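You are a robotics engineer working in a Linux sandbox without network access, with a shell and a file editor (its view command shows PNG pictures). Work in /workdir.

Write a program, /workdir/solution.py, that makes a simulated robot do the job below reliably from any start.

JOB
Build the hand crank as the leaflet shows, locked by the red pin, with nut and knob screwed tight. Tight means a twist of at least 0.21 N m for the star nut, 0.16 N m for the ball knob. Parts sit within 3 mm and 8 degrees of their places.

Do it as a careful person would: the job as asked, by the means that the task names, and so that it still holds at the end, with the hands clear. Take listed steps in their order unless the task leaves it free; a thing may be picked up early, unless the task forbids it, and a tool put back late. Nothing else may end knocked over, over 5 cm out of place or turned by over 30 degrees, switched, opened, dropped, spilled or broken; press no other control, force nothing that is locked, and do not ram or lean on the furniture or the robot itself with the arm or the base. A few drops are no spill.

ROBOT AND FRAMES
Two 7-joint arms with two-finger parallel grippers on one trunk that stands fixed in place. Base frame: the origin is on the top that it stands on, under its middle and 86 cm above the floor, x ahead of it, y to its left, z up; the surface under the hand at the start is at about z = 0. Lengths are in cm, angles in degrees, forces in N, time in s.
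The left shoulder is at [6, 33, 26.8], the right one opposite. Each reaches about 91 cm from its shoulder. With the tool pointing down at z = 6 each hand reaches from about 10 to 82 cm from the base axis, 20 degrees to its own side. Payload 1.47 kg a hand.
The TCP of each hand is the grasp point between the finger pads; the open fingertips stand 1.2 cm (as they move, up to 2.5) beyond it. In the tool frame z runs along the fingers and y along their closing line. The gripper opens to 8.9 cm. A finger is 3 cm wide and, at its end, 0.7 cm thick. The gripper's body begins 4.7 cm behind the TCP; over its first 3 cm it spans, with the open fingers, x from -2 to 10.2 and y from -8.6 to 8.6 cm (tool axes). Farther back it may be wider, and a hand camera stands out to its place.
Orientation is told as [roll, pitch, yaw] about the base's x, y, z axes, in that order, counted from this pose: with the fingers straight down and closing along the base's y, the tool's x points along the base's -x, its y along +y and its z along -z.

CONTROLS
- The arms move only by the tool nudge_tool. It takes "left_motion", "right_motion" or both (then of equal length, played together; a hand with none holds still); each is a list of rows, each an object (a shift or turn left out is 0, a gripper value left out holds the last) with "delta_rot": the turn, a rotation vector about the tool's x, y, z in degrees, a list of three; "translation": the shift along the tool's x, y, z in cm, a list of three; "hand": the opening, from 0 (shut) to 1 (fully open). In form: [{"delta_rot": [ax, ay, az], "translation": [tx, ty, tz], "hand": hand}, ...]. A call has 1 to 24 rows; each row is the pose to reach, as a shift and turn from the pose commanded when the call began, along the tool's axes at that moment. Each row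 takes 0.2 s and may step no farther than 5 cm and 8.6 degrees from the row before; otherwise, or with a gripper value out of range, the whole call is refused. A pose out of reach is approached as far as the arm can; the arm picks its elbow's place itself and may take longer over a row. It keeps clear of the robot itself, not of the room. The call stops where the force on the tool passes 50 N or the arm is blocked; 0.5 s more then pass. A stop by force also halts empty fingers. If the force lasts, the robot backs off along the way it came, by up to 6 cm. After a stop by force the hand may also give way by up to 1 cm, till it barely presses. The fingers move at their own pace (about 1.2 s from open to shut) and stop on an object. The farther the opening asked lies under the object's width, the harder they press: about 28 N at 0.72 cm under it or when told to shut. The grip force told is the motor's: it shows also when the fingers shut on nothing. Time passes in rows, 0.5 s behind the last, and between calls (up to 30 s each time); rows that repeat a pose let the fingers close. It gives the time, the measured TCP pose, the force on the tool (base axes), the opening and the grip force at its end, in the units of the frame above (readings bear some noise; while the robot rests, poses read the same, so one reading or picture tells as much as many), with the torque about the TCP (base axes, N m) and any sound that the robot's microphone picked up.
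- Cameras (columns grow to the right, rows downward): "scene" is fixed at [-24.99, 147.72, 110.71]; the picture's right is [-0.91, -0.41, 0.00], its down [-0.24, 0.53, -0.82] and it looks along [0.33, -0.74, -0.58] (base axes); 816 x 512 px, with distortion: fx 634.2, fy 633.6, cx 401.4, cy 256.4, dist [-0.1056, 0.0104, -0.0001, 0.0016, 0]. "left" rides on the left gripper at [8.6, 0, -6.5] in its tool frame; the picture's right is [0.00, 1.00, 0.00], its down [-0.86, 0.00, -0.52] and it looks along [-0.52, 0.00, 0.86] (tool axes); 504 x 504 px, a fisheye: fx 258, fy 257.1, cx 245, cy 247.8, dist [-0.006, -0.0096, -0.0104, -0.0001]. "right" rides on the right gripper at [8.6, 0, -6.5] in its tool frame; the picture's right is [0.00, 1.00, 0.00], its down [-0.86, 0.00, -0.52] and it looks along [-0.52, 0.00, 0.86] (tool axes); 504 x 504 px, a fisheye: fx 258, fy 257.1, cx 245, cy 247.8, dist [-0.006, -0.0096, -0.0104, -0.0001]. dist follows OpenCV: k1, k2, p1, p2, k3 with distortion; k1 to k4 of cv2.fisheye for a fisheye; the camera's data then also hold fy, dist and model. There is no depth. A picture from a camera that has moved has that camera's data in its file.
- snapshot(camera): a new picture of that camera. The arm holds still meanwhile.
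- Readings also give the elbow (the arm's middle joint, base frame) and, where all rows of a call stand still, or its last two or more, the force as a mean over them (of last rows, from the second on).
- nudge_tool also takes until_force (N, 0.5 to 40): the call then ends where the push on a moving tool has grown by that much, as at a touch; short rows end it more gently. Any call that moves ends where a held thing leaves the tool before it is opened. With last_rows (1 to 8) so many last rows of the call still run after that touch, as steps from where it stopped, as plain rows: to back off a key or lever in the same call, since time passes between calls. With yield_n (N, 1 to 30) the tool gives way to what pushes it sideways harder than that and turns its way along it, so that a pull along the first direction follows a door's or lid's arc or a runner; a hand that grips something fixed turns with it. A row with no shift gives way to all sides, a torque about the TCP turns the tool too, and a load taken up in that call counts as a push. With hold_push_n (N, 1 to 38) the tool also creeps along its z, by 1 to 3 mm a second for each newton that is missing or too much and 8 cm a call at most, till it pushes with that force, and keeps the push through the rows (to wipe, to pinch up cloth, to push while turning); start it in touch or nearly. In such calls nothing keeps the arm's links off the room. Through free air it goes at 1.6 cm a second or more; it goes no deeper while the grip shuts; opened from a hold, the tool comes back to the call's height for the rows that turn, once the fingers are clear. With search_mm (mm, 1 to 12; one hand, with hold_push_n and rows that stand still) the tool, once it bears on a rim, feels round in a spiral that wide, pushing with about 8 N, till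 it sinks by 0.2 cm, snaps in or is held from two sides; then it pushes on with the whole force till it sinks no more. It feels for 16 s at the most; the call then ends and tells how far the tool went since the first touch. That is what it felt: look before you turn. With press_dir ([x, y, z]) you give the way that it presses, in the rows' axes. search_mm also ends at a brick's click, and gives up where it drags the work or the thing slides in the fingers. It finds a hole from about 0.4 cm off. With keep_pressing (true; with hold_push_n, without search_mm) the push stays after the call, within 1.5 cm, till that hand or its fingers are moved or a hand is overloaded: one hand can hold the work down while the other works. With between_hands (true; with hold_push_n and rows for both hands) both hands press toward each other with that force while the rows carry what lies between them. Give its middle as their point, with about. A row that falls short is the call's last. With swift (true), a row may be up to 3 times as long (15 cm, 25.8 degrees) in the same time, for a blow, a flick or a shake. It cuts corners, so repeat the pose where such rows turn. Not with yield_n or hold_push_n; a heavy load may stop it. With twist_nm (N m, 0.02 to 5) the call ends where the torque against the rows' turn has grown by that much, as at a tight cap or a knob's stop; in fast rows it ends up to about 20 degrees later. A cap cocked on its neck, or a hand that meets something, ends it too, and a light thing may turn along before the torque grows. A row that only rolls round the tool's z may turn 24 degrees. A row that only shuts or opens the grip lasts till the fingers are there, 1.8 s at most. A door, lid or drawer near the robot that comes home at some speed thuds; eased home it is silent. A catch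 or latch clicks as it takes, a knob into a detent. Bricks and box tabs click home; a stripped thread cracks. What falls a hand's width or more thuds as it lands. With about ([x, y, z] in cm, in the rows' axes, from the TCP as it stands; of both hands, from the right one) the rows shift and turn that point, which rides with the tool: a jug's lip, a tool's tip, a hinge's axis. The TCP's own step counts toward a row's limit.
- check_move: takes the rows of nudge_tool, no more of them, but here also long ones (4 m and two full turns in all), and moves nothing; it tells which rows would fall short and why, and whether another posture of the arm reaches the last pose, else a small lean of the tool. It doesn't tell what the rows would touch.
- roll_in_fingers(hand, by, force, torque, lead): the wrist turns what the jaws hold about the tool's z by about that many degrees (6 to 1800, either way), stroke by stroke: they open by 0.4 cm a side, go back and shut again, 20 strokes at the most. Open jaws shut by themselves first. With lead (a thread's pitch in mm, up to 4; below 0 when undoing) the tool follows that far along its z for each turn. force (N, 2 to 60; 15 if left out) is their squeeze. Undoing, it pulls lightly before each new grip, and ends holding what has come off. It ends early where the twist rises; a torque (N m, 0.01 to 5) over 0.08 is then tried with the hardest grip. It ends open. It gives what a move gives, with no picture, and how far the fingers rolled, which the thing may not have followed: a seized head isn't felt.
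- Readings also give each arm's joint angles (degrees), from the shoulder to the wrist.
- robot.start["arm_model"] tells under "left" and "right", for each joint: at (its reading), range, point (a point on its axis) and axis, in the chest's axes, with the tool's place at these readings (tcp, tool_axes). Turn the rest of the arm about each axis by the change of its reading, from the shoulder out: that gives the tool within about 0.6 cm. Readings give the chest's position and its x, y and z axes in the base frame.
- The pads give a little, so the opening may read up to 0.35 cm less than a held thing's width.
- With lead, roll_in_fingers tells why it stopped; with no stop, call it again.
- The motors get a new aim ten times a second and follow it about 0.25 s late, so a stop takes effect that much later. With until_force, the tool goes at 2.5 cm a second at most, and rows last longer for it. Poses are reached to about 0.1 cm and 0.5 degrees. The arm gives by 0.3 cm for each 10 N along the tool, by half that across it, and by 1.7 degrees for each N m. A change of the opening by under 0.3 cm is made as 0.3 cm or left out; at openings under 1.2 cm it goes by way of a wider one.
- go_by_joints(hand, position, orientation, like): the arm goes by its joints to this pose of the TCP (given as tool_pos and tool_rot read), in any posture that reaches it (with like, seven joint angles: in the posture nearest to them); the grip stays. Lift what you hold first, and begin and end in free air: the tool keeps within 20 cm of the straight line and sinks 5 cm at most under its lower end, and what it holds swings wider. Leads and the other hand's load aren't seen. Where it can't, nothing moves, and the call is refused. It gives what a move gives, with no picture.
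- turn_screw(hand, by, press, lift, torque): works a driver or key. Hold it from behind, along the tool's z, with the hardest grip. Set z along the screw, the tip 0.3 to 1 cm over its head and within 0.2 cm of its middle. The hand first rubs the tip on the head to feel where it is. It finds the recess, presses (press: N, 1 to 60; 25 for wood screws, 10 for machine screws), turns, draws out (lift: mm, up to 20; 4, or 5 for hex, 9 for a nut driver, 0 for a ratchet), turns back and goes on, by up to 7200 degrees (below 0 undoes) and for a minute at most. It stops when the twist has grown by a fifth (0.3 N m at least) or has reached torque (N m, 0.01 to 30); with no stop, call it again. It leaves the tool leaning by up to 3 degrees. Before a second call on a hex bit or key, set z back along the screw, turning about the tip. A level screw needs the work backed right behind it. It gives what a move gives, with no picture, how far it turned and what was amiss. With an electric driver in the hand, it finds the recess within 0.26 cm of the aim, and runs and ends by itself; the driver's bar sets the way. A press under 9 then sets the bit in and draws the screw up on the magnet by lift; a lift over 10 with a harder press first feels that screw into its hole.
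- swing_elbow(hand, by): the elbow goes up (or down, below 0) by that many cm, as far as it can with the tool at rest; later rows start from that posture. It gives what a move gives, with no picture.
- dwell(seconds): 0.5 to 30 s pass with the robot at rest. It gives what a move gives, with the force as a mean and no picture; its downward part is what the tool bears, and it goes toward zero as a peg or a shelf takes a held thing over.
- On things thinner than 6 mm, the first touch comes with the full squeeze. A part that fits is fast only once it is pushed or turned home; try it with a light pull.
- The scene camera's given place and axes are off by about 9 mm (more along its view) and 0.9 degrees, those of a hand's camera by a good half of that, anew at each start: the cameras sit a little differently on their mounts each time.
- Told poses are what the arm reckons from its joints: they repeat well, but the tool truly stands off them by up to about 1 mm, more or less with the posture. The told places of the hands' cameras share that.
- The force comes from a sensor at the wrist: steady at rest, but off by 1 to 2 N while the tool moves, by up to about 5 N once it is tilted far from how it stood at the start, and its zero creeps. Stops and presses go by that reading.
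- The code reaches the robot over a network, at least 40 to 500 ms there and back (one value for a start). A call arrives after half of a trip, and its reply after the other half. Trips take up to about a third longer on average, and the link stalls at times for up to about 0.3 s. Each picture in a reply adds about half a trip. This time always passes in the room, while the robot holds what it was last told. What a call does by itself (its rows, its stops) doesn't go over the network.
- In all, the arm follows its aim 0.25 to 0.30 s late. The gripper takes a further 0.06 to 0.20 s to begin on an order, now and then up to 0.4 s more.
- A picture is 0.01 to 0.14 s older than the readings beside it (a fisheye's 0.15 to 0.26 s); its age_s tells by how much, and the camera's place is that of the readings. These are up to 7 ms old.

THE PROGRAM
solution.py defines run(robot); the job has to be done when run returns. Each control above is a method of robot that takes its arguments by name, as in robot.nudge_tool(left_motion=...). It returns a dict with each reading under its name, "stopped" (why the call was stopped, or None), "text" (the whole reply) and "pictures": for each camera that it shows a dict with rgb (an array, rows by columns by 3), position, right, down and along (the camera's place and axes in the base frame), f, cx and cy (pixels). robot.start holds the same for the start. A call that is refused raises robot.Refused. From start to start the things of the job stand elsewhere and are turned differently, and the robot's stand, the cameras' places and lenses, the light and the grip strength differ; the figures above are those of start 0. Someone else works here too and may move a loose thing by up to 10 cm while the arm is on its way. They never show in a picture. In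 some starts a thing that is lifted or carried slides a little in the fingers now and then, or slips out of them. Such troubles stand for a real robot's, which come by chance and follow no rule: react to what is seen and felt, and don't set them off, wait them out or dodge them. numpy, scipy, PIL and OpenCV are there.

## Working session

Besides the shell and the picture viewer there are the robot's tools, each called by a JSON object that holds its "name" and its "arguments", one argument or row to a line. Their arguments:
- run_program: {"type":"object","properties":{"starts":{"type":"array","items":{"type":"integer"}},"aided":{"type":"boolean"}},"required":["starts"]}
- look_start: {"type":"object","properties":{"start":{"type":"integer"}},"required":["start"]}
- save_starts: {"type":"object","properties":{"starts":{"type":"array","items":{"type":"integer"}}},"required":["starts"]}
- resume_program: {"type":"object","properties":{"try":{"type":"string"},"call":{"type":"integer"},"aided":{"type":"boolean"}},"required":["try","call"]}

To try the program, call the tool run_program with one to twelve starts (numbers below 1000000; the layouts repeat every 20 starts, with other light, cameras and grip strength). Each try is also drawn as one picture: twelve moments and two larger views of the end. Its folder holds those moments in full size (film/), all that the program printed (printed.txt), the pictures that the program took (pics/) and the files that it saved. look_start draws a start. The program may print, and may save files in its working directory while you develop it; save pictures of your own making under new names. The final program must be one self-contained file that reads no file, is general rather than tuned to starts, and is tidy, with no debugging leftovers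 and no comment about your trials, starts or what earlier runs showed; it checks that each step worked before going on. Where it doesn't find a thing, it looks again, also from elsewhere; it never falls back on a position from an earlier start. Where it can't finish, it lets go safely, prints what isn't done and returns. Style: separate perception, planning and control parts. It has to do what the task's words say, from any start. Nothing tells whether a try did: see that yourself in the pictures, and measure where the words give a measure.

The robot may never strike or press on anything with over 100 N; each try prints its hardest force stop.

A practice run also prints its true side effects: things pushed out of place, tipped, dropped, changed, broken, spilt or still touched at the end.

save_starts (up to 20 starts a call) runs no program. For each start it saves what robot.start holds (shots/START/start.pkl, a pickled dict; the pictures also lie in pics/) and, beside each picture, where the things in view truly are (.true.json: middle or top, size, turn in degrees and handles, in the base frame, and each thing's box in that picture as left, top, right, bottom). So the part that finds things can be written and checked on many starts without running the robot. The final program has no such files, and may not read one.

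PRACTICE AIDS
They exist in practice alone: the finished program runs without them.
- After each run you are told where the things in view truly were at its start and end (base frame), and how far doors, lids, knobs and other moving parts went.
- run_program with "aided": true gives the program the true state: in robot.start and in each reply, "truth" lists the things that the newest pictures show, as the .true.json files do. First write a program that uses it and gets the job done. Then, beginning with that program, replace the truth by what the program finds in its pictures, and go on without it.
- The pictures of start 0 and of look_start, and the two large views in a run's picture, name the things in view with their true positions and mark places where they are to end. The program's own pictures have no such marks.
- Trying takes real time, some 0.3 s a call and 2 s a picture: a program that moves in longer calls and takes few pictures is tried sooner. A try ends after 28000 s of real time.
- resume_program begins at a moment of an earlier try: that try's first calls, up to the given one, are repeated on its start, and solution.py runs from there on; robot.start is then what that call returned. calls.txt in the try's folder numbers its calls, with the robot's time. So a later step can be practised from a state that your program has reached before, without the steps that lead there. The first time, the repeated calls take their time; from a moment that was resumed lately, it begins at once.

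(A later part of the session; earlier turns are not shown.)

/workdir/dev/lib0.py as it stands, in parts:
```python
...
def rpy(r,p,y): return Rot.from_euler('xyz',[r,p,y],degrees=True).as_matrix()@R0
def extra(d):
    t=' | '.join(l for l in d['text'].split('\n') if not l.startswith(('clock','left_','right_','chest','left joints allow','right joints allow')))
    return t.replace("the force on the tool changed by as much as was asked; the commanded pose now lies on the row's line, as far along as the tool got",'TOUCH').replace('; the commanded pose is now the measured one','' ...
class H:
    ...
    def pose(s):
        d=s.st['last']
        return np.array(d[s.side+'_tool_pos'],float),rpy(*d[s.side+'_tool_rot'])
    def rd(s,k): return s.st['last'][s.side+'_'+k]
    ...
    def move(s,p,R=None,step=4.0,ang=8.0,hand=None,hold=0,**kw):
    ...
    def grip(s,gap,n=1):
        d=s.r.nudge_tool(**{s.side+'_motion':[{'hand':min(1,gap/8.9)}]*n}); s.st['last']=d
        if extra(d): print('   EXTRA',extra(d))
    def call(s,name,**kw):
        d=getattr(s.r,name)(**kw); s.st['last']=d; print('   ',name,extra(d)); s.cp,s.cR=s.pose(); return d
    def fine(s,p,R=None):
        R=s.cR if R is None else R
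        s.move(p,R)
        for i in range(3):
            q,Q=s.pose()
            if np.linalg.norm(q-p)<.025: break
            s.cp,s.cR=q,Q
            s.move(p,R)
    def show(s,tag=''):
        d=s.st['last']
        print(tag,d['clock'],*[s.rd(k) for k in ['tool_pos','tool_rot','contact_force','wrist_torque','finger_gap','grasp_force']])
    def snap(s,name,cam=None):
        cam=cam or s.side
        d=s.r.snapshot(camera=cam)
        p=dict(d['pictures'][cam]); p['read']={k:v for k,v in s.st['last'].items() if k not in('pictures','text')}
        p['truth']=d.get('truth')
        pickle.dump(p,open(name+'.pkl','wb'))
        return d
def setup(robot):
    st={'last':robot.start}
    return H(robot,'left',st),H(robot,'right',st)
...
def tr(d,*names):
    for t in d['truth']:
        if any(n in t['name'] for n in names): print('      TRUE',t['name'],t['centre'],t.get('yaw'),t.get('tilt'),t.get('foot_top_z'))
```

{"name": "resume_program", "arguments": {
  "try": "004_start1",
  "call": 115,
  "aided": true
}}

```text
start 1: the program ran to its end; ended at 170 s after 24 calls; force stops 0; side effects: crank sprocket is still touched; picture: runs/007_start1/film.png
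truly, at the start (base frame, cm): bronze thrust washer middle [26.8, 38.0, 4.3], turned -90.0 degrees; brass bushing middle [30.3, 45.5, 5.2], turned -90.0 degrees; chain sprocket middle [38.3, 39.0, 5.1], turned -90.0 degrees; crank arm middle [41.8, 2.2, 4.5], turned -90.0 degrees; steel top washer middle [25.8, 30.0, 4.2], turned -90.0 degrees; lock pin middle [31.3, -3.5, 6.9], turned -90.0 degrees; star nut middle [26.3, 12.0, 4.1], turned -90.0 degrees; ball knob middle [28.3, 4.0, 5.3], turned -90.0 degrees; nut middle [58.4, 41.8, 37.6], turned 102.0 degrees; wing nut middle [58.4, 32.0, 38.1], turned 102.0 degrees; plywood sample middle [30.0, 61.0, 0.6], turned 90.0 degrees; bottom third sixteen-drawer parts cabinet drawer middle [61.3, 40.2, 38.9], slid to 0.0 (shut 0.0, open 12.5); bottom right sixteen-drawer parts cabinet drawer middle [61.3, 30.5, 38.9], slid to 0.0 (shut 0.0, open 12.5); crank mount middle [36.3, 21.0, 8.1], turned -90.0 degrees; crank leaflet middle [58.0, 18.0, 13.0], turned -90.0 degrees; crank parts board middle [34.3, 21.0, 4.3], turned -90.0 degrees
truly, at the end (base frame, cm): bronze thrust washer middle [36.3, 26.0, 6.8], turned -88.0 degrees; brass bushing middle [36.4, 26.0, 8.9], turned -83.0 degrees; chain sprocket middle [36.4, 26.0, 11.5], turned -90.0 degrees; crank arm middle [41.8, 2.2, 4.5], turned -90.0 degrees; steel top washer middle [25.8, 30.0, 4.2], turned -90.0 degrees; lock pin middle [31.3, -3.5, 6.9], turned -90.0 degrees; star nut middle [26.3, 12.0, 4.1], turned -90.0 degrees; ball knob middle [28.3, 4.0, 5.3], turned -90.0 degrees; crank mount middle [36.3, 21.0, 8.1], turned -90.0 degrees; crank parts board middle [34.3, 21.0, 4.3], turned -90.0 degrees; crank leaflet middle [58.0, 18.0, 13.0], turned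 -90.0 degrees; nail middle [56.0, -25.0, 8.1], slid to 0.0 (shut 0.0, open 3.6); burred steel strip middle [41.0, -25.0, 0.3], turned 86.0 degrees; block with a started nail middle [56.0, -25.0, 3.2], turned 83.0 degrees; corded drill middle [39.1, -50.1, 3.1], turned 180.0 degrees; drill chuck middle [50.6, -43.5, 3.1], turned to 0.0 degrees (shut 0.0, open 360.0)
truly, parts that move: bottom third sixteen-drawer parts cabinet drawer slides from 0 (shut) to 125 (open) mm: 0 at the start, 0 to 0 on the way, 0 at the end; bottom right sixteen-drawer parts cabinet drawer slides from 0 (shut) to 125 (open) mm: 0 at the start, 0 to 0 on the way, 0 at the end; nail slides from 0 (shut) to 36 (open) mm: 0 at the start, 0 to 0 on the way, 0 at the end; drill chuck turns from 0 (shut) to 360 (open) degrees: 0 at the start, 0 to 0 on the way, 0 at the end
, 26.0, 8.9] -90.0 0 [7.0, 10.8]
      TRUE chain sprocket [36.3, 26.0, 11.8] -90.0 1 [9.9, 13.7]
 154.6 [36.23, 26.0, 14.57] [0.4, 0.5, -90.0] [0.3, 0.1, -0.3] [-0.01, 0.05, 0.0] 2.4 27.5
lifted 156.3 [36.21, 26.0, 14.98] [0.4, 0.5, -90.0] [0.1, 0.3, -2.0] [-0.04, 0.03, 0.0] 2.4 28.3
      TRUE brass bushing [36.3, 26.0, 9.3] -90.0 0 [7.4, 11.2]
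      TRUE chain sprocket [36.3, 26.0, 12.2] -90.0 1 [10.3, 14.1]
back 158.2 [36.26, 26.03, 14.57] [0.4, 0.5, -90.0] [-0.4, 0.1, -0.8] [0.0, 0.01, -0.01] 2.4 28.3
      TRUE brass bushing [36.3, 26.0, 8.9] -90.0 0 [7.0, 10.8]
      TRUE chain sprocket [36.3, 26.0, 11.7] -90.0 1 [9.8, 13.6]
turn -95 159.6 [36.29, 26.05, 14.59] [-0.1, -0.1, -95.1] [-1.8, 0.8, 5.4] [0.0, 0.14, 0.02] 2.4 27.7
      TRUE brass bushing [36.3, 26.0, 8.9] -95.0 0 [7.0, 10.8]
      TRUE chain sprocket [36.3, 26.0, 11.8] -95.0 0 [9.9, 13.6]
turn -100 160.9 [36.31, 26.05, 14.58] [-0.3, -0.1, -100.1] [-2.6, 1.3, 7.0] [-0.05, 0.2, 0.04] 2.4 28.3
      TRUE brass bushing [36.3, 26.0, 8.9] -99.0 0 [7.0, 10.8]
      TRUE chain sprocket [36.3, 26.0, 11.7] -100.0 0 [9.9, 13.6]
turn -105 162.2 [36.33, 26.01, 14.51] [-0.2, 0.0, -105.2] [-2.6, 1.4, 8.4] [-0.01, 0.11, 0.03] 2.4 28.2
      TRUE brass bushing [36.3, 26.0, 8.9] -102.0 0 [7.0, 10.8]
      TRUE chain sprocket [36.3, 26.0, 11.7] -105.0 0 [9.8, 13.5]
turn -110 163.5 [36.38, 25.99, 14.41] [0.1, -0.1, -110.1] [-3.1, 1.6, 10.2] [0.03, 0.22, 0.06] 2.4 28.1
      TRUE brass bushing [36.3, 26.0, 8.9] -104.0 0 [7.0, 10.8]
      TRUE chain sprocket [36.4, 26.0, 11.6] -110.0 0 [9.7, 13.5]
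turn -115 164.8 [36.4, 25.97, 14.35] [-0.1, 0.1, -114.8] [-3.8, 1.4, 11.5] [0.09, 0.24, 0.07] 2.4 27.7
      TRUE brass bushing [36.3, 26.0, 8.9] -107.0 0 [7.0, 10.8]
      TRUE chain sprocket [36.4, 26.0, 11.5] -115.0 0 [9.7, 13.4]
turn -120 166.1 [36.41, 25.97, 14.34] [0.1, 0.0, -119.9] [-2.8, 2.2, 14.0] [0.17, 0.25, 0.08] 2.4 27.9
      TRUE brass bushing [36.3, 26.0, 8.9] -112.0 0 [7.0, 10.8]
      TRUE chain sprocket [36.4, 25.9, 11.5] -120.0 0 [9.7, 13.4]
turn -105 168.0 [36.43, 25.98, 14.33] [-0.1, 0.1, -105.4] [-4.3, 3.0, 16.9] [0.06, 0.31, -0.08] 2.4 27.9
      TRUE brass bushing [36.3, 26.0, 8.9] -98.0 0 [7.0, 10.8]
      TRUE chain sprocket [36.4, 26.0, 11.5] -105.0 0 [9.6, 13.4]
turn -90 170.1 [36.45, 26.0, 14.31] [-0.1, 0.0, -90.3] [-5.8, 3.3, 19.8] [0.06, 0.35, -0.11] 2.4 27.5
      TRUE brass bushing [36.4, 26.0, 8.9] -83.0 0 [7.0, 10.8]
      TRUE chain sprocket [36.4, 26.0, 11.5] -90.0 1 [9.6, 13.4]
```

```bash
cd /workdir; cat $(ls -d runs/* | tail -1)/printed.txt | cut -c1-400 | head -8
```

```text
    dwell 
      TRUE brass bushing [36.3, 26.0, 8.9] -90.0 0 [7.0, 10.8]
      TRUE chain sprocket [36.3, 26.0, 11.8] -90.0 1 [9.9, 13.7]
 154.6 [36.23, 26.0, 14.57] [0.4, 0.5, -90.0] [0.3, 0.1, -0.3] [-0.01, 0.05, 0.0] 2.4 27.5
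lifted 156.3 [36.21, 26.0, 14.98] [0.4, 0.5, -90.0] [0.1, 0.3, -2.0] [-0.04, 0.03, 0.0] 2.4 28.3
      TRUE brass bushing [36.3, 26.0, 9.3] -90.0 0 [7.4, 11.2]
      TRUE chain sprocket [36.3, 26.0, 12.2] -90.0 1 [10.3, 14.1]
back 158.2 [36.26, 26.03, 14.57] [0.4, 0.5, -90.0] [-0.4, 0.1, -0.8] [0.0, 0.01, -0.01] 2.4 28.3
```

```bash
cd /workdir; cat > dev/e5.py <<'E'
def run(robot):
    L,R=setup(robot)
    Y=rpy(0,0,-90)
    for F in (10,20,30,38):
        L.call('nudge_tool',left_motion=[{}]*12,hold_push_n=F); L.show(f'{F}')
        for k in range(2):
            f=np.array(L.rd('contact_force')); t=L.cR.T@np.array([f[0],f[1],0])*.02
            d=robot.nudge_tool(left_motion=[{'translation':[t[0],t[1],0]}]*10,hold_push_n=F); L.st['last']=d; L.show(f'  {F} relief')
        tr(L.snap('a'),'sprock')
E
cat dev/lib0.py dev/e5.py > solution.py
```

```text
(no output)
```

{"name": "resume_program", "arguments": {
  "try": "004_start1",
  "call": 115,
  "aided": true
}}

```text
start 1: the program ran to its end; ended at 184 s after 16 calls; force stops 0; side effects: crank sprocket is still touched; picture: runs/008_start1/film.png
truly, at the start (base frame, cm): bronze thrust washer middle [26.8, 38.0, 4.3], turned -90.0 degrees; brass bushing middle [30.3, 45.5, 5.2], turned -90.0 degrees; chain sprocket middle [38.3, 39.0, 5.1], turned -90.0 degrees; crank arm middle [41.8, 2.2, 4.5], turned -90.0 degrees; steel top washer middle [25.8, 30.0, 4.2], turned -90.0 degrees; lock pin middle [31.3, -3.5, 6.9], turned -90.0 degrees; star nut middle [26.3, 12.0, 4.1], turned -90.0 degrees; ball knob middle [28.3, 4.0, 5.3], turned -90.0 degrees; nut middle [58.4, 41.8, 37.6], turned 102.0 degrees; wing nut middle [58.4, 32.0, 38.1], turned 102.0 degrees; plywood sample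 middle [30.0, 61.0, 0.6], turned 90.0 degrees; bottom third sixteen-drawer parts cabinet drawer middle [61.3, 40.2, 38.9], slid to 0.0 (shut 0.0, open 12.5); bottom right sixteen-drawer parts cabinet drawer middle [61.3, 30.5, 38.9], slid to 0.0 (shut 0.0, open 12.5); crank mount middle [36.3, 21.0, 8.1], turned -90.0 degrees; crank leaflet middle [58.0, 18.0, 13.0], turned -90.0 degrees; crank parts board middle [34.3, 21.0, 4.3], turned -90.0 degrees
truly, at the end (base frame, cm): bronze thrust washer middle [36.3, 25.9, 6.8], turned -90.0 degrees; brass bushing middle [36.4, 26.0, 8.9], turned -90.0 degrees; chain sprocket middle [36.5, 26.0, 11.3], turned -90.0 degrees; crank arm middle [41.8, 2.2, 4.5], turned -90.0 degrees; steel top washer middle [25.8, 30.0, 4.2], turned -90.0 degrees; lock pin middle [31.3, -3.5, 6.9], turned -90.0 degrees; star nut middle [26.3, 12.0, 4.1], turned -90.0 degrees; ball knob middle [28.3, 4.0, 5.3], turned -90.0 degrees; crank mount middle [36.4, 21.0, 8.1], turned -90.0 degrees; crank parts board middle [34.3, 21.0, 4.3], turned -90.0 degrees; crank leaflet middle [58.0, 18.0, 13.0], turned -90.0 degrees; nail middle [56.0, -25.0, 8.1], slid to 0.0 (shut 0.0, open 3.6); burred steel strip middle [41.0, -25.0, 0.3], turned 86.0 degrees; block with a started nail middle [56.0, -25.0, 3.2], turned 83.0 degrees; corded drill middle [39.1, -50.1, 3.1], turned 180.0 degrees; drill chuck middle [50.6, -43.5, 3.1], turned to 0.0 degrees (shut 0.0, open 360.0)
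truly, parts that move: bottom third sixteen-drawer parts cabinet drawer slides from 0 (shut) to 125 (open) mm: 0 at the start, 0 to 0 on the way, 0 at the end; bottom right sixteen-drawer parts cabinet drawer slides from 0 (shut) to 125 (open) mm: 0 at the start, 0 to 0 on the way, 0 at the end; nail slides from 0 (shut) to 36 (open) mm: 0 at the start, 0 to 0 on the way, 0 at the end; drill chuck turns from 0 (shut) to 360 (open) degrees: 0 at the start, 0 to 0 on the way, 0 at the end
    nudge_tool 
10 152.0 [36.37, 26.0, 14.43] [0.4, 0.5, -90.0] [-3.5, 0.9, 8.0] [0.04, 0.13, -0.01] 2.4 28.0
  10 relief 154.7 [36.35, 26.01, 14.43] [0.7, 0.4, -90.1] [-1.7, -0.8, 8.7] [-0.02, 0.04, 0.0] 2.4 26.9
  10 relief 157.4 [36.36, 26.0, 14.42] [0.7, 0.5, -90.0] [-1.7, 1.8, 9.0] [0.06, 0.04, 0.0] 2.4 27.8
      TRUE chain sprocket [36.4, 26.0, 11.6] -90.0 1 [9.7, 13.5]
    nudge_tool 
20 160.7 [36.4, 25.99, 14.25] [0.4, 0.4, -90.1] [-5.7, 3.3, 18.4] [-0.07, 0.3, -0.04] 2.4 28.6
  20 relief 163.3 [36.4, 26.01, 14.24] [0.7, 0.2, -90.1] [-1.8, 1.5, 18.2] [-0.03, 0.22, 0.0] 2.4 28.0
  20 relief 166.0 [36.4, 26.01, 14.23] [0.8, 0.1, -90.1] [-1.8, 1.5, 18.1] [-0.06, 0.18, 0.0] 2.4 27.6
      TRUE chain sprocket [36.4, 26.0, 11.4] -90.0 0 [9.6, 13.3]
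    nudge_tool 
30 169.3 [36.45, 26.01, 14.01] [0.5, 0.1, -90.2] [-6.2, -0.1, 27.4] [-0.1, 0.45, 0.02] 2.4 28.4
  30 relief 172.0 [36.43, 26.01, 14.0] [0.9, 0.1, -90.2] [-3.0, 0.6, 28.2] [-0.07, 0.36, -0.02] 2.4 28.1
  30 relief 174.7 [36.44, 26.01, 13.99] [1.0, 0.1, -90.2] [-2.8, 0.7, 28.3] [-0.09, 0.36, 0.0] 2.4 27.2
      TRUE chain sprocket [36.5, 26.0, 11.4] -90.0 0 [9.5, 13.2]
    nudge_tool 
38 178.0 [36.46, 26.01, 13.96] [0.8, 0.1, -90.2] [-6.4, 1.6, 35.4] [-0.12, 0.53, 0.02] 2.4 27.8
  38 relief 180.6 [36.45, 26.03, 13.95] [1.1, 0.1, -90.1] [-2.8, 2.5, 35.4] [-0.08, 0.46, -0.02] 2.4 28.0
  38 relief 183.3 [36.44, 26.03, 13.93] [1.2, 0.1, -90.2] [-2.6, -0.5, 35.0] [-0.09, 0.43, 0.01] 2.4 28.5
      TRUE chain sprocket [36.5, 26.0, 11.3] -90.0 0 [9.5, 13.2]
```

```bash
cd /workdir; cat > dev/e5.py <<'E'
def run(robot):
    L,R=setup(robot)
    Y=rpy(0,0,-90)
    L.move([36.5,26.2,19],rpy(0,-2,-90)); L.move([36.3,26.,17],rpy(0,0,-90))
    L.cp,L.cR=L.pose()
    L.move([36.36,26.06,15.7],Y,step=.2);L.show()
    L.call('nudge_tool',left_motion=[{}]*3,hold_push_n=3,search_mm=3); L.show('search'); tr(L.snap('a'),'sprock','bush')
    L.grip(3.2); L.call('dwell',seconds=2); tr(L.snap('a'),'sprock','bush')
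E
cat dev/lib0.py dev/e5.py > solution.py
```

```text
(no output)
```

{"name": "resume_program", "arguments": {
  "try": "004_start1",
  "call": 112,
  "aided": true
}}

```text
start 1: the program ran to its end; ended at 166 s after 8 calls; force stops 0; side effects: none; picture: runs/009_start1/film.png
truly, at the start (base frame, cm): bronze thrust washer middle [26.8, 38.0, 4.3], turned -90.0 degrees; brass bushing middle [30.3, 45.5, 5.2], turned -90.0 degrees; chain sprocket middle [38.3, 39.0, 5.1], turned -90.0 degrees; crank arm middle [41.8, 2.2, 4.5], turned -90.0 degrees; steel top washer middle [25.8, 30.0, 4.2], turned -90.0 degrees; lock pin middle [31.3, -3.5, 6.9], turned -90.0 degrees; star nut middle [26.3, 12.0, 4.1], turned -90.0 degrees; ball knob middle [28.3, 4.0, 5.3], turned -90.0 degrees; nut middle [58.4, 41.8, 37.6], turned 102.0 degrees; wing nut middle [58.4, 32.0, 38.1], turned 102.0 degrees; plywood sample middle [30.0, 61.0, 0.6], turned 90.0 degrees; bottom third sixteen-drawer parts cabinet drawer middle [61.3, 40.2, 38.9], slid to 0.0 (shut 0.0, open 12.5); bottom right sixteen-drawer parts cabinet drawer middle [61.3, 30.5, 38.9], slid to 0.0 (shut 0.0, open 12.5); crank mount middle [36.3, 21.0, 8.1], turned -90.0 degrees; crank leaflet middle [58.0, 18.0, 13.0], turned -90.0 degrees; crank parts board middle [34.3, 21.0, 4.3], turned -90.0 degrees
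truly, at the end (base frame, cm): bronze thrust washer middle [36.3, 26.0, 6.8], turned -90.0 degrees; brass bushing middle [36.3, 26.0, 8.9], turned -90.0 degrees; chain sprocket middle [36.3, 26.0, 12.2], turned -90.0 degrees; crank arm middle [41.8, 2.2, 4.5], turned -90.0 degrees; steel top washer middle [25.8, 30.0, 4.2], turned -90.0 degrees; lock pin middle [31.3, -3.5, 6.9], turned -90.0 degrees; star nut middle [26.3, 12.0, 4.1], turned -90.0 degrees; ball knob middle [28.3, 4.0, 5.3], turned -90.0 degrees; crank mount middle [36.3, 21.0, 8.1], turned -90.0 degrees; crank parts board middle [34.3, 21.0, 4.3], turned -90.0 degrees; crank leaflet middle [58.0, 18.0, 13.0], turned -90.0 degrees; nail middle [56.0, -25.0, 8.1], slid to 0.0 (shut 0.0, open 3.6); burred steel strip middle [41.0, -25.0, 0.3], turned 86.0 degrees; block with a started nail middle [56.0, -25.0, 3.2], turned 83.0 degrees; corded drill middle [39.1, -50.1, 3.1], turned 180.0 degrees; drill chuck middle [50.6, -43.5, 3.1], turned to 0.0 degrees (shut 0.0, open 360.0)
truly, parts that move: bottom third sixteen-drawer parts cabinet drawer slides from 0 (shut) to 125 (open) mm: 0 at the start, 0 to 0 on the way, 0 at the end; bottom right sixteen-drawer parts cabinet drawer slides from 0 (shut) to 125 (open) mm: 0 at the start, 0 to 0 on the way, 0 at the end; nail slides from 0 (shut) to 36 (open) mm: 0 at the start, 0 to 0 on the way, 0 at the end; drill chuck turns from 0 (shut) to 360 (open) degrees: 0 at the start, 0 to 0 on the way, 0 at the end
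 143.3 [36.37, 26.06, 15.68] [0.2, 0.2, -90.0] [0.1, 0.0, -1.2] [0.01, 0.02, 0.02] 2.4 28.0
    nudge_tool the left tool went since the first touch: [-0.13, -0.01, -0.44]
search 160.8 [36.29, 26.07, 15.02] [0.0, 0.0, -90.6] [1.5, -1.5, 3.5] [-0.14, 0.01, 0.0] 2.4 27.6
      TRUE brass bushing [36.3, 26.0, 8.9] -90.0 0 [7.0, 10.8]
      TRUE chain sprocket [36.3, 26.0, 12.2] -91.0 0 [10.4, 14.1]
    dwell 
      TRUE brass bushing [36.3, 26.0, 8.9] -90.0 0 [7.0, 10.8]
      TRUE chain sprocket [36.3, 26.0, 12.2] -90.0 0 [10.4, 14.1]
```

```bash
cd /workdir; cat > dev/e5.py <<'E'
def run(robot):
    L,R=setup(robot)
    Y=rpy(0,0,-90)
    L.grip(0)
    def go(tag,rows,F=10,**kw):
        q,Q=L.pose()
        d=robot.nudge_tool(left_motion=rows,hold_push_n=F,**kw); L.st['last']=d; L.show(tag+extra(d))
    go('still',[{}]*10)
    for dx,dy in ((0,-.3),(.3,.3),(-.6,0),(.3,0)):
        go(f'side {dx} {dy}',[{'translation':[dx,dy,0]}]*8)
    go('turn',[{'delta_rot':[0,0,4*(i+1)]} for i in range(22)])
    go('turn back',[{'delta_rot':[0,0,-4*(i+1)]} for i in range(22)])
    for A in (.7,1.5,1.5):
        go(f'wobble {A}',[{'delta_rot':[A*np.cos(i*np.pi/4),A*np.sin(i*np.pi/4),0]} for i in range(22)]+[{}]*2,about=[0,0,4])
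    tr(L.snap('a'),'sprock','bush')
E
cat dev/lib0.py dev/e5.py > solution.py
```

```text
(no output)
```

{"name": "resume_program", "arguments": {
  "try": "009_start1",
  "call": 120,
  "aided": true
}}

```text
start 1: the program ran to its end; ended at 206 s after 12 calls; force stops 0; side effects: crank sprocket is still touched; picture: runs/010_start1/film.png
truly, at the start (base frame, cm): bronze thrust washer middle [26.8, 38.0, 4.3], turned -90.0 degrees; brass bushing middle [30.3, 45.5, 5.2], turned -90.0 degrees; chain sprocket middle [38.3, 39.0, 5.1], turned -90.0 degrees; crank arm middle [41.8, 2.2, 4.5], turned -90.0 degrees; steel top washer middle [25.8, 30.0, 4.2], turned -90.0 degrees; lock pin middle [31.3, -3.5, 6.9], turned -90.0 degrees; star nut middle [26.3, 12.0, 4.1], turned -90.0 degrees; ball knob middle [28.3, 4.0, 5.3], turned -90.0 degrees; nut middle [58.4, 41.8, 37.6], turned 102.0 degrees; wing nut middle [58.4, 32.0, 38.1], turned 102.0 degrees; plywood sample middle [30.0, 61.0, 0.6], turned 90.0 degrees; bottom third sixteen-drawer parts cabinet drawer middle [61.3, 40.2, 38.9], slid to 0.0 (shut 0.0, open 12.5); bottom right sixteen-drawer parts cabinet drawer middle [61.3, 30.5, 38.9], slid to 0.0 (shut 0.0, open 12.5); crank mount middle [36.3, 21.0, 8.1], turned -90.0 degrees; crank leaflet middle [58.0, 18.0, 13.0], turned -90.0 degrees; crank parts board middle [34.3, 21.0, 4.3], turned -90.0 degrees
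truly, at the end (base frame, cm): bronze thrust washer middle [36.4, 25.9, 6.8], turned -134.0 degrees; brass bushing middle [36.4, 25.9, 8.9], turned -71.0 degrees; chain sprocket middle [36.4, 25.9, 11.5], turned -90.0 degrees; crank arm middle [41.8, 2.2, 4.5], turned -90.0 degrees; steel top washer middle [25.8, 30.0, 4.2], turned -90.0 degrees; lock pin middle [31.3, -3.5, 6.9], turned -90.0 degrees; star nut middle [26.3, 12.0, 4.1], turned -90.0 degrees; ball knob middle [28.3, 4.0, 5.3], turned -90.0 degrees; crank mount middle [36.4, 20.9, 8.1], turned -90.0 degrees; crank parts board middle [34.3, 21.0, 4.3], turned -90.0 degrees; crank leaflet middle [58.0, 18.0, 13.0], turned -90.0 degrees; nail middle [56.0, -25.0, 8.1], slid to 0.0 (shut 0.0, open 3.6); burred steel strip middle [41.0, -25.0, 0.3], turned 86.0 degrees; block with a started nail middle [56.0, -25.0, 3.2], turned 83.0 degrees; corded drill middle [39.1, -50.1, 3.1], turned 180.0 degrees; drill chuck middle [50.6, -43.5, 3.1], turned to 0.0 degrees (shut 0.0, open 360.0)
truly, parts that move: bottom third sixteen-drawer parts cabinet drawer slides from 0 (shut) to 125 (open) mm: 0 at the start, 0 to 0 on the way, 0 at the end; bottom right sixteen-drawer parts cabinet drawer slides from 0 (shut) to 125 (open) mm: 0 at the start, 0 to 0 on the way, 0 at the end; nail slides from 0 (shut) to 36 (open) mm: 0 at the start, 0 to 0 on the way, 0 at the end; drill chuck turns from 0 (shut) to 360 (open) degrees: 0 at the start, 0 to 0 on the way, 0 at the end
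still 169.7 [36.37, 26.02, 14.96] [-0.2, 0.1, -90.4] [-2.5, 0.4, 10.6] [-0.14, 0.26, 0.0] 2.4 27.7
side 0 -0.3 172.0 [36.28, 25.98, 14.78] [0.2, 0.2, -90.4] [0.2, 0.6, 10.2] [-0.01, 0.11, 0.03] 2.4 27.9
side 0.3 0.3 174.3 [36.38, 26.14, 14.67] [-0.1, -0.2, -90.4] [-2.0, -3.1, 8.5] [-0.23, 0.11, -0.01] 2.4 27.9
side -0.6 0 176.5 [36.39, 25.93, 14.67] [-0.1, 0.7, -90.2] [-1.6, 7.5, 9.6] [0.28, 0.13, -0.04] 2.4 28.0
side 0.3 0 178.8 [36.42, 26.0, 14.68] [-0.1, 0.3, -90.4] [-2.1, 2.0, 11.1] [0.01, 0.22, -0.03] 2.4 28.4
turn 183.9 [36.44, 25.91, 14.32] [0.0, 0.0, -178.3] [-1.9, -2.0, 11.8] [-0.09, 0.25, 0.07] 2.4 27.3
turn back 188.9 [36.39, 26.01, 14.33] [-0.4, 0.1, -90.4] [-1.9, -0.1, 8.5] [-0.15, 0.17, -0.06] 2.4 28.1
wobble 0.7 194.4 [36.43, 26.0, 14.32] [-0.2, 0.2, -90.2] [-3.0, 1.5, 10.8] [-0.05, 0.15, -0.01] 2.4 27.2
wobble 1.5 199.9 [36.47, 25.99, 14.3] [-0.1, 0.2, -90.2] [-2.2, -0.6, 8.2] [-0.07, 0.04, 0.0] 2.4 27.5
wobble 1.5 205.4 [36.47, 26.0, 14.3] [-0.1, -0.1, -90.5] [-1.8, 2.2, 9.8] [-0.05, 0.14, -0.03] 2.4 28.0
      TRUE brass bushing [36.4, 25.9, 8.9] -71.0 0 [7.0, 10.8]
      TRUE chain sprocket [36.4, 25.9, 11.5] -90.0 1 [9.6, 13.4]
```

```bash
cd /workdir; grep -E " (177|196|214)\.[0-9] s" runs/004_start1/calls.txt; cat > dev/e5.py <<'E'
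def run(robot):
    L,R=setup(robot)
    Y=rpy(0,0,-90)
    L.grip(3.2); L.call('dwell',seconds=2); tr(L.snap('a'),'sprock','bush')
    L.grip(0)
    for k in range(16):
        L.move(L.cp-[.08,-.02,.15],step=.1); L.show('push')
        if L.rd('contact_force')[2]>33: break
    tr(L.snap('a'),'sprock','bush')
E
cat dev/lib0.py dev/e5.py > solution.py
```

```text
121 177.5 s nudge_tool
122 177.6 s snapshot
124 196.0 s nudge_tool
125 196.2 s snapshot
127 214.6 s nudge_tool
128 214.7 s snapshot
```

{"name": "resume_program", "arguments": {
  "try": "004_start1",
  "call": 127,
  "aided": true
}}

```text
start 1: the program ran to its end; ended at 238 s after 21 calls; force stops 0; side effects: crank sprocket is still touched; picture: runs/011_start1/film.png
truly, at the start (base frame, cm): bronze thrust washer middle [26.8, 38.0, 4.3], turned -90.0 degrees; brass bushing middle [30.3, 45.5, 5.2], turned -90.0 degrees; chain sprocket middle [38.3, 39.0, 5.1], turned -90.0 degrees; crank arm middle [41.8, 2.2, 4.5], turned -90.0 degrees; steel top washer middle [25.8, 30.0, 4.2], turned -90.0 degrees; lock pin middle [31.3, -3.5, 6.9], turned -90.0 degrees; star nut middle [26.3, 12.0, 4.1], turned -90.0 degrees; ball knob middle [28.3, 4.0, 5.3], turned -90.0 degrees; nut middle [58.4, 41.8, 37.6], turned 102.0 degrees; wing nut middle [58.4, 32.0, 38.1], turned 102.0 degrees; plywood sample middle [30.0, 61.0, 0.6], turned 90.0 degrees; bottom third sixteen-drawer parts cabinet drawer middle [61.3, 40.2, 38.9], slid to 0.0 (shut 0.0, open 12.5); bottom right sixteen-drawer parts cabinet drawer middle [61.3, 30.5, 38.9], slid to 0.0 (shut 0.0, open 12.5); crank mount middle [36.3, 21.0, 8.1], turned -90.0 degrees; crank leaflet middle [58.0, 18.0, 13.0], turned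 -90.0 degrees; crank parts board middle [34.3, 21.0, 4.3], turned -90.0 degrees
truly, at the end (base frame, cm): bronze thrust washer middle [36.2, 26.1, 6.8], turned -89.0 degrees; brass bushing middle [36.1, 26.1, 8.9], turned -89.0 degrees; chain sprocket middle [36.1, 26.1, 9.7], turned -91.0 degrees; crank arm middle [41.8, 2.2, 4.5], turned -90.0 degrees; steel top washer middle [25.8, 30.0, 4.2], turned -90.0 degrees; lock pin middle [31.3, -3.5, 6.9], turned -90.0 degrees; star nut middle [26.3, 12.0, 4.1], turned -90.0 degrees; ball knob middle [28.3, 4.0, 5.3], turned -90.0 degrees; crank mount middle [36.2, 21.0, 8.1], turned -90.0 degrees; crank parts board middle [34.3, 21.0, 4.3], turned -90.0 degrees; crank leaflet middle [58.0, 18.0, 13.0], turned -90.0 degrees; nail middle [56.0, -25.0, 8.1], slid to 0.0 (shut 0.0, open 3.6); burred steel strip middle [41.0, -25.0, 0.3], turned 86.0 degrees; block with a started nail middle [56.0, -25.0, 3.2], turned 83.0 degrees; corded drill middle [39.1, -50.1, 3.1], turned 180.0 degrees; drill chuck middle [50.6, -43.5, 3.1], turned to 0.0 degrees (shut 0.0, open 360.0)
truly, parts that move: bottom third sixteen-drawer parts cabinet drawer slides from 0 (shut) to 125 (open) mm: 0 at the start, 0 to 0 on the way, 0 at the end; bottom right sixteen-drawer parts cabinet drawer slides from 0 (shut) to 125 (open) mm: 0 at the start, 0 to 0 on the way, 0 at the end; nail slides from 0 (shut) to 36 (open) mm: 0 at the start, 0 to 0 on the way, 0 at the end; drill chuck turns from 0 (shut) to 360 (open) degrees: 0 at the start, 0 to 0 on the way, 0 at the end
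    dwell 
      TRUE brass bushing [36.2, 26.0, 8.9] -89.0 0 [7.0, 10.8]
      TRUE chain sprocket [36.2, 26.0, 10.6] -91.0 0 [8.8, 12.5]
push 221.3 [36.14, 26.04, 13.45] [-0.1, -0.2, -91.1] [2.9, -1.5, 1.2] [-0.12, 0.04, 0.0] 2.4 28.0
push 222.4 [36.13, 26.04, 13.44] [0.0, -0.2, -91.1] [2.9, -1.3, 4.9] [-0.12, 0.05, 0.01] 2.4 28.3
push 223.5 [36.12, 26.04, 13.44] [0.2, -0.1, -91.1] [3.2, -0.4, 7.8] [-0.09, 0.01, 0.01] 2.4 27.7
push 224.5 [36.11, 26.03, 13.44] [0.4, -0.1, -91.1] [4.2, 0.2, 9.5] [-0.04, 0.02, 0.0] 2.4 27.9
push 225.6 [36.1, 26.06, 13.41] [0.4, -0.2, -91.2] [3.4, -1.4, 11.0] [-0.13, -0.01, 0.01] 2.4 28.2
push 226.7 [36.1, 26.07, 13.32] [0.6, -0.2, -91.2] [4.2, -1.2, 12.2] [-0.12, -0.05, 0.0] 2.4 28.2
push 227.8 [36.08, 26.09, 13.23] [0.8, -0.2, -91.2] [6.4, -0.8, 12.8] [-0.08, -0.03, 0.01] 2.4 27.7
push 228.8 [36.08, 26.09, 13.15] [1.0, -0.1, -91.1] [7.4, -0.3, 13.6] [-0.06, -0.12, 0.02] 2.4 28.2
push 229.9 [36.09, 26.12, 13.04] [1.0, -0.1, -91.2] [7.4, -0.3, 14.1] [-0.03, -0.12, 0.01] 2.4 28.0
push 231.0 [36.07, 26.1, 12.95] [1.2, -0.1, -91.1] [9.4, 0.2, 14.7] [-0.01, -0.15, 0.02] 2.4 28.4
push 232.1 [36.06, 26.1, 12.94] [1.4, -0.2, -91.2] [11.2, -1.6, 14.8] [-0.08, -0.18, 0.01] 2.4 27.8
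push 233.1 [36.05, 26.1, 12.86] [1.5, -0.2, -91.2] [12.6, -0.9, 15.8] [-0.07, -0.18, 0.0] 2.4 28.5
push 234.2 [36.07, 26.11, 12.64] [1.6, -0.2, -91.2] [11.9, -1.1, 15.7] [-0.03, -0.21, 0.0] 2.4 28.1
push 235.3 [36.06, 26.11, 12.6] [1.7, -0.2, -91.2] [13.4, -0.3, 16.3] [0.01, -0.23, 0.0] 2.4 27.6
push 236.3 [36.05, 26.11, 12.55] [2.0, -0.3, -91.3] [14.6, -2.1, 17.8] [-0.05, -0.23, 0.02] 2.4 28.1
push 237.4 [36.01, 26.12, 12.46] [2.2, -0.3, -91.3] [16.7, -1.6, 17.3] [-0.07, -0.28, 0.01] 2.4 27.9
      TRUE brass bushing [36.1, 26.1, 8.9] -89.0 1 [7.0, 10.8]
      TRUE chain sprocket [36.1, 26.1, 9.7] -91.0 2 [7.7, 11.6]
```

```bash
cd /workdir; cat > dev/e5.py <<'E'
def run(robot):
    L,R=setup(robot)
    Y=rpy(0,0,-90)
    for k in range(30):
        f=np.array(L.rd('contact_force'))+[0,0,1.4]; z0=L.pose()[0][2]
        dz=min(.3,(26-f[2])*.03)
        L.move(L.cp+[f[0]*.02+dz*-.3,f[1]*.02,-dz],Y,step=.15,hold=1); L.show('push')
        if z0-L.pose()[0][2]<.08 and L.rd('contact_force')[2]>18:
            if L.pose()[0][2]<11.9: break
            d=robot.nudge_tool(left_motion=[{'translation':[.25*np.cos(i*np.pi/4),.25*np.sin(i*np.pi/4),0]} for i in range(9)]+[{}]*2); L.st['last']=d; L.show('  circle')
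    tr(L.snap('a'),'sprock','bush')
E
cat dev/lib0.py dev/e5.py > solution.py
```

```text
(no output)
```

{"name": "resume_program", "arguments": {
  "try": "004_start1",
  "call": 115,
  "aided": true
}}

```text
start 1: the program ran to its end; ended at 251 s after 54 calls; force stops 0; side effects: crank sprocket is still touched; picture: runs/012_start1/film.png
truly, at the start (base frame, cm): bronze thrust washer middle [26.8, 38.0, 4.3], turned -90.0 degrees; brass bushing middle [30.3, 45.5, 5.2], turned -90.0 degrees; chain sprocket middle [38.3, 39.0, 5.1], turned -90.0 degrees; crank arm middle [41.8, 2.2, 4.5], turned -90.0 degrees; steel top washer middle [25.8, 30.0, 4.2], turned -90.0 degrees; lock pin middle [31.3, -3.5, 6.9], turned -90.0 degrees; star nut middle [26.3, 12.0, 4.1], turned -90.0 degrees; ball knob middle [28.3, 4.0, 5.3], turned -90.0 degrees; nut middle [58.4, 41.8, 37.6], turned 102.0 degrees; wing nut middle [58.4, 32.0, 38.1], turned 102.0 degrees; plywood sample middle [30.0, 61.0, 0.6], turned 90.0 degrees; bottom third sixteen-drawer parts cabinet drawer middle [61.3, 40.2, 38.9], slid to 0.0 (shut 0.0, open 12.5); bottom right sixteen-drawer parts cabinet drawer middle [61.3, 30.5, 38.9], slid to 0.0 (shut 0.0, open 12.5); crank mount middle [36.3, 21.0, 8.1], turned -90.0 degrees; crank leaflet middle [58.0, 18.0, 13.0], turned -90.0 degrees; crank parts board middle [34.3, 21.0, 4.3], turned -90.0 degrees
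truly, at the end (base frame, cm): bronze thrust washer middle [36.3, 26.0, 6.8], turned -90.0 degrees; brass bushing middle [36.3, 26.0, 8.9], turned -90.0 degrees; chain sprocket middle [36.3, 26.0, 10.7], turned -90.0 degrees; crank arm middle [41.8, 2.2, 4.5], turned -90.0 degrees; steel top washer middle [25.8, 30.0, 4.2], turned -90.0 degrees; lock pin middle [31.3, -3.5, 6.9], turned -90.0 degrees; star nut middle [26.3, 12.0, 4.1], turned -90.0 degrees; ball knob middle [28.3, 4.0, 5.3], turned -90.0 degrees; crank mount middle [36.3, 21.0, 8.1], turned -90.0 degrees; crank parts board middle [34.3, 21.0, 4.3], turned -90.0 degrees; crank leaflet middle [58.0, 18.0, 13.0], turned -90.0 degrees; nail middle [56.0, -25.0, 8.1], slid to 0.0 (shut 0.0, open 3.6); burred steel strip middle [41.0, -25.0, 0.3], turned 86.0 degrees; block with a started nail middle [56.0, -25.0, 3.2], turned 83.0 degrees; corded drill middle [39.1, -50.1, 3.1], turned 180.0 degrees; drill chuck middle [50.6, -43.5, 3.1], turned to 0.0 degrees (shut 0.0, open 360.0)
truly, parts that move: bottom third sixteen-drawer parts cabinet drawer slides from 0 (shut) to 125 (open) mm: 0 at the start, 0 to 0 on the way, 0 at the end; bottom right sixteen-drawer parts cabinet drawer slides from 0 (shut) to 125 (open) mm: 0 at the start, 0 to 0 on the way, 0 at the end; nail slides from 0 (shut) to 36 (open) mm: 0 at the start, 0 to 0 on the way, 0 at the end; drill chuck turns from 0 (shut) to 360 (open) degrees: 0 at the start, 0 to 0 on the way, 0 at the end
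, -0.22, 0.01] 2.4 28.1
  circle 206.8 [36.17, 26.0, 13.32] [1.7, -0.2, -90.2] [0.8, 0.1, 22.3] [-0.07, -0.22, -0.06] 2.4 27.6
push 207.9 [36.17, 25.99, 13.33] [1.6, -0.2, -90.1] [-0.4, 1.3, 24.8] [-0.04, -0.16, -0.04] 2.4 28.0
  circle 210.8 [36.19, 26.03, 13.32] [1.6, -0.2, -90.2] [-0.3, 0.1, 24.8] [-0.03, -0.17, -0.03] 2.4 28.0
push 211.9 [36.19, 26.03, 13.32] [1.6, -0.2, -90.1] [-0.4, 0.1, 24.9] [-0.01, -0.18, -0.03] 2.4 28.0
  circle 214.8 [36.18, 26.03, 13.29] [1.6, -0.2, -90.1] [1.1, -0.3, 22.2] [-0.02, -0.21, -0.05] 2.4 27.5
push 215.8 [36.19, 26.02, 13.29] [1.6, -0.2, -90.1] [-0.2, 0.9, 25.1] [0.01, -0.16, -0.03] 2.4 27.9
  circle 218.7 [36.19, 26.03, 13.29] [1.7, -0.2, -90.1] [0.1, 0.5, 25.0] [0.01, -0.17, -0.02] 2.4 28.0
push 219.8 [36.19, 26.03, 13.29] [1.7, -0.2, -90.1] [0.0, 0.6, 24.9] [0.0, -0.18, -0.01] 2.4 27.8
  circle 222.6 [36.19, 26.03, 13.29] [1.6, -0.2, -90.1] [-0.3, 0.1, 25.0] [-0.01, -0.14, -0.04] 2.4 27.8
push 223.7 [36.19, 26.03, 13.29] [1.6, -0.2, -90.1] [-0.3, -0.1, 25.0] [0.0, -0.13, -0.02] 2.4 27.1
  circle 226.6 [36.19, 26.03, 13.29] [1.6, -0.2, -90.1] [-0.4, 0.1, 24.9] [-0.04, -0.19, -0.03] 2.4 28.0
push 227.6 [36.19, 26.03, 13.29] [1.6, -0.2, -90.1] [-0.4, 0.1, 24.9] [-0.04, -0.2, -0.02] 2.4 27.8
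  circle 230.5 [36.19, 26.03, 13.29] [1.6, -0.2, -90.1] [-0.3, -0.3, 24.9] [0.05, -0.18, -0.03] 2.4 28.0
push 231.6 [36.19, 26.03, 13.29] [1.6, -0.2, -90.1] [-0.3, -0.3, 24.9] [0.04, -0.17, -0.02] 2.4 28.1
  circle 234.4 [36.19, 26.03, 13.29] [1.6, -0.2, -90.1] [0.0, 0.0, 24.8] [-0.03, -0.13, -0.03] 2.4 27.5
push 235.5 [36.19, 26.03, 13.29] [1.6, -0.2, -90.1] [0.0, 0.0, 24.8] [-0.01, -0.14, -0.03] 2.4 27.9
  circle 238.4 [36.18, 26.03, 13.28] [1.7, -0.2, -90.1] [0.5, 0.4, 25.2] [0.01, -0.14, -0.02] 2.4 28.0
push 239.5 [36.19, 26.03, 13.28] [1.7, -0.2, -90.1] [0.4, 0.4, 25.0] [0.01, -0.14, 0.0] 2.4 27.8
  circle 242.4 [36.17, 26.03, 13.28] [1.6, -0.2, -90.1] [0.7, -0.2, 22.5] [0.0, -0.22, -0.03] 2.4 28.2
push 243.4 [36.18, 26.02, 13.28] [1.6, -0.1, -90.1] [-0.5, 1.0, 24.9] [0.01, -0.2, -0.01] 2.4 28.2
  circle 246.3 [36.19, 26.03, 13.28] [1.6, -0.2, -90.1] [-0.5, -0.2, 25.3] [0.01, -0.17, -0.02] 2.4 28.0
push 247.4 [36.2, 26.03, 13.28] [1.6, -0.2, -90.1] [-0.5, -0.3, 25.3] [0.02, -0.18, -0.01] 2.4 27.8
  circle 250.3 [36.19, 26.03, 13.28] [1.6, -0.2, -90.1] [-0.4, 0.1, 24.8] [-0.06, -0.21, -0.01] 2.4 28.5
      TRUE brass bushing [36.3, 26.0, 8.9] -90.0 1 [7.0, 10.8]
      TRUE chain sprocket [36.3, 26.0, 10.7] -90.0 2 [8.7, 12.6]
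```

```bash
cd /workdir; cat $(ls -d runs/* | tail -1)/printed.txt | cut -c1-400 | head -30
```

```text
push 150.4 [36.25, 26.01, 14.57] [0.2, 0.1, -90.1] [-0.1, 0.7, 3.1] [0.1, 0.01, -0.02] 2.4 28.1
push 151.9 [36.25, 26.01, 14.56] [0.3, 0.0, -90.0] [-1.5, 1.8, 9.1] [0.07, 0.06, 0.01] 2.4 27.4
push 153.4 [36.26, 26.0, 14.4] [0.5, -0.1, -90.1] [-0.2, -0.1, 11.0] [-0.01, 0.02, 0.01] 2.4 27.6
push 154.8 [36.21, 25.99, 14.12] [0.7, -0.1, -90.0] [1.8, 0.2, 11.3] [-0.02, -0.04, 0.02] 2.4 27.4
push 156.3 [36.21, 26.01, 13.84] [0.7, -0.1, -90.0] [1.4, 0.4, 11.8] [-0.01, -0.02, 0.0] 2.4 27.2
push 157.8 [36.21, 26.01, 13.57] [0.9, -0.1, -90.0] [3.2, 1.1, 12.3] [0.02, -0.05, 0.02] 2.4 27.7
push 159.2 [36.21, 26.01, 13.53] [1.0, -0.1, -90.0] [0.0, 1.9, 17.7] [0.0, -0.05, 0.0] 2.4 27.4
push 160.5 [36.21, 26.01, 13.53] [1.2, -0.2, -90.1] [0.0, 0.1, 21.1] [-0.01, -0.05, -0.01] 2.4 28.1
  circle 163.4 [36.22, 26.02, 13.51] [1.3, -0.2, -90.1] [-0.7, 0.3, 21.6] [-0.08, -0.16, -0.02] 2.4 27.8
push 164.5 [36.22, 26.01, 13.51] [1.3, -0.2, -90.1] [-1.6, 0.7, 23.8] [-0.07, -0.11, -0.01] 2.4 28.0
  circle 167.4 [36.22, 26.02, 13.49] [1.3, -0.2, -90.1] [-1.4, -0.1, 23.5] [-0.04, -0.11, -0.02] 2.4 28.0
push 168.5 [36.22, 26.02, 13.49] [1.4, -0.2, -90.1] [-1.4, -0.1, 23.5] [-0.05, -0.11, -0.03] 2.4 28.3
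  circle 171.3 [36.22, 26.02, 13.47] [1.4, -0.2, -90.1] [-1.3, -0.2, 23.7] [-0.03, -0.09, -0.01] 2.4 27.9
push 172.4 [36.2, 26.01, 13.47] [1.6, -0.2, -90.1] [0.3, 0.3, 22.6] [0.03, -0.19, -0.01] 2.4 28.5
  circle 175.3 [36.19, 25.99, 13.43] [1.6, -0.2, -90.1] [0.5, -0.2, 22.4] [0.05, -0.2, -0.01] 2.4 27.9
push 176.3 [36.19, 25.99, 13.43] [1.6, -0.2, -90.1] [0.5, -0.2, 22.3] [0.04, -0.2, -0.02] 2.4 28.0
  circle 179.2 [36.19, 25.99, 13.41] [1.6, -0.2, -90.1] [0.2, 0.3, 22.3] [0.03, -0.2, 0.0] 2.4 27.7
push 180.3 [36.19, 25.99, 13.41] [1.6, -0.1, -90.1] [-0.5, 0.8, 24.5] [0.06, -0.18, 0.02] 2.4 27.9
  circle 183.2 [36.19, 25.99, 13.39] [1.6, -0.2, -90.1] [-0.5, 0.3, 24.8] [0.03, -0.16, -0.01] 2.4 27.5
push 184.2 [36.19, 25.99, 13.39] [1.6, -0.2, -90.1] [-0.3, 0.3, 24.7] [0.03, -0.14, -0.02] 2.4 27.9
  circle 187.1 [36.19, 25.99, 13.38] [1.6, -0.2, -90.1] [-0.3, 0.9, 24.7] [-0.04, -0.18, -0.01] 2.4 27.7
push 188.2 [36.19, 25.99, 13.38] [1.6, -0.2, -90.1] [-0.3, 0.8, 24.7] [-0.05, -0.19, -0.01] 2.4 28.4
  circle 191.0 [36.18, 25.99, 13.37] [1.6, -0.2, -90.2] [-0.1, -0.4, 24.8] [0.01, -0.11, -0.04] 2.4 27.6
push 192.1 [36.18, 25.99, 13.37] [1.6, -0.2, -90.1] [0.0, -0.2, 24.9] [0.0, -0.1, -0.04] 2.4 27.6
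  circle 195.0 [36.16, 25.98, 13.37] [1.7, -0.2, -90.1] [1.1, 0.5, 22.3] [-0.05, -0.2, -0.04] 2.4 27.7
push 196.1 [36.17, 25.98, 13.37] [1.6, -0.2, -90.1] [-0.3, 1.3, 24.9] [-0.03, -0.16, 0.0] 2.4 27.7
  circle 198.9 [36.18, 25.99, 13.35] [1.6, -0.2, -90.1] [-0.6, 0.0, 24.8] [-0.02, -0.18, -0.02] 2.4 27.9
push 200.0 [36.18, 25.99, 13.35] [1.6, -0.2, -90.1] [-0.6, 0.1, 24.8] [-0.02, -0.19, -0.03] 2.4 28.4
  circle 202.9 [36.18, 25.99, 13.33] [1.7, -0.2, -90.1] [-0.2, 1.0, 24.8] [-0.04, -0.22, -0.02] 2.4 27.8
push 204.0 [36.18, 25.99, 13.33] [1.7, -0.2, -90.1] [-0.2, 0.8, 24.9] [-0.03, -0.22, 0.01] 2.4 28.1
```

```bash
cd /workdir; cat >> dev/lib0.py <<'E'
def inc(L,t,rv=(0,0,0),n=2,hold=1,**kw):
    q,Q=L.pose(); t=Q.T@np.array(t,float); rv=Q.T@np.array(rv,float)
    rows=[{'translation':(t*(i+1)/n).tolist(),'delta_rot':(rv*(i+1)/n).tolist()} for i in range(n)]
    d=L.r.nudge_tool(left_motion=rows+[rows[-1]]*hold,**kw); L.st['last']=d; L.cp,L.cR=L.pose()
    if extra(d): print('   EXTRA',extra(d))
    return d
def press(L,Y,zg,f0,F=30,c=4.,n=40):
    stuck=0
    for k in range(n):
        f=np.array(L.rd('contact_force'))-f0; q,Q=L.pose()
        dz=min(.3,(F-f[2])*.03)
        e=Rot.from_matrix(Y@Q.T).as_rotvec(degrees=True); e[2]=0
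        inc(L,[f[0]*.02,f[1]*.02,-dz],e,about=[0,0,c]); L.show('push')
        stuck=stuck+1 if q[2]-L.pose()[0][2]<.04 and L.rd('contact_force')[2]>F-8 else 0
        if stuck>=3: break
    for k in range(5):
        f=np.array(L.rd('contact_force'))-f0; q,Q=L.pose()
        if f[2]<2 and np.hypot(*f[:2])<2: break
        e=Rot.from_matrix(Y@Q.T).as_rotvec(degrees=True); e[2]=0
        inc(L,[f[0]*.02+f[2]*.012,f[1]*.02,f[2]*.025],e,about=[0,0,c]); L.show('unload')
def pick(L,Y,n,xy,z,w):
    L.grip(w+1.5)
    L.move([*L.cp[:2],17],Y); L.move([*xy,17],Y); L.fine([*xy,z+3],Y); L.snap(n+'_a')
    L.fine([*xy,z],Y); L.snap(n+'_b')
    L.grip(0); L.show(n+' grip'); L.snap(n+'_c')
    L.move([*xy,z+3],Y,step=1,hold=1); L.show(n+' up'); tr(L.snap(n+'_d'),n)
def put(L,Y,n,xy,z0,z1,F=3):
    L.move([*L.cp[:2],z0+1],Y); L.move([*xy,z0+1],Y); L.fine([*xy,z0],Y); L.show(n+' over'); tr(L.snap(n+'_e'),n)
    f0=np.array(L.rd('contact_force'))
    while L.cp[2]>z1+.01:
        d=L.move([*xy,max(z1,L.cp[2]-2.4)],Y,step=.1,until_force=F); L.show(n+' down')
        if d['stopped']: break
    tr(L.snap(n+'_g'),n)
    return f0
def rel(L,Y,n,w):
    L.grip(w+1); L.move([*L.cp[:2],17],Y,hold=1); tr(L.snap(n+'_h'),n,'mount')
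E
cat > dev/e5.py <<'E'
def run(robot):
    L,R=setup(robot)
    Y=rpy(0,0,-90); S=(36.3,26.0)
    press(L,Y,0,np.array([.4,0,-1.4])); rel(L,Y,'sprock',2.4)
    pick(L,Y,'arm',(41.8,8.0),3.45+2.35,4.4); f0=put(L,Y,'arm',S,13.2+.2+2.35,8.9+.2+2.35-.4)
E
cat dev/lib0.py dev/e5.py > solution.py
```

```text
(no output)
```

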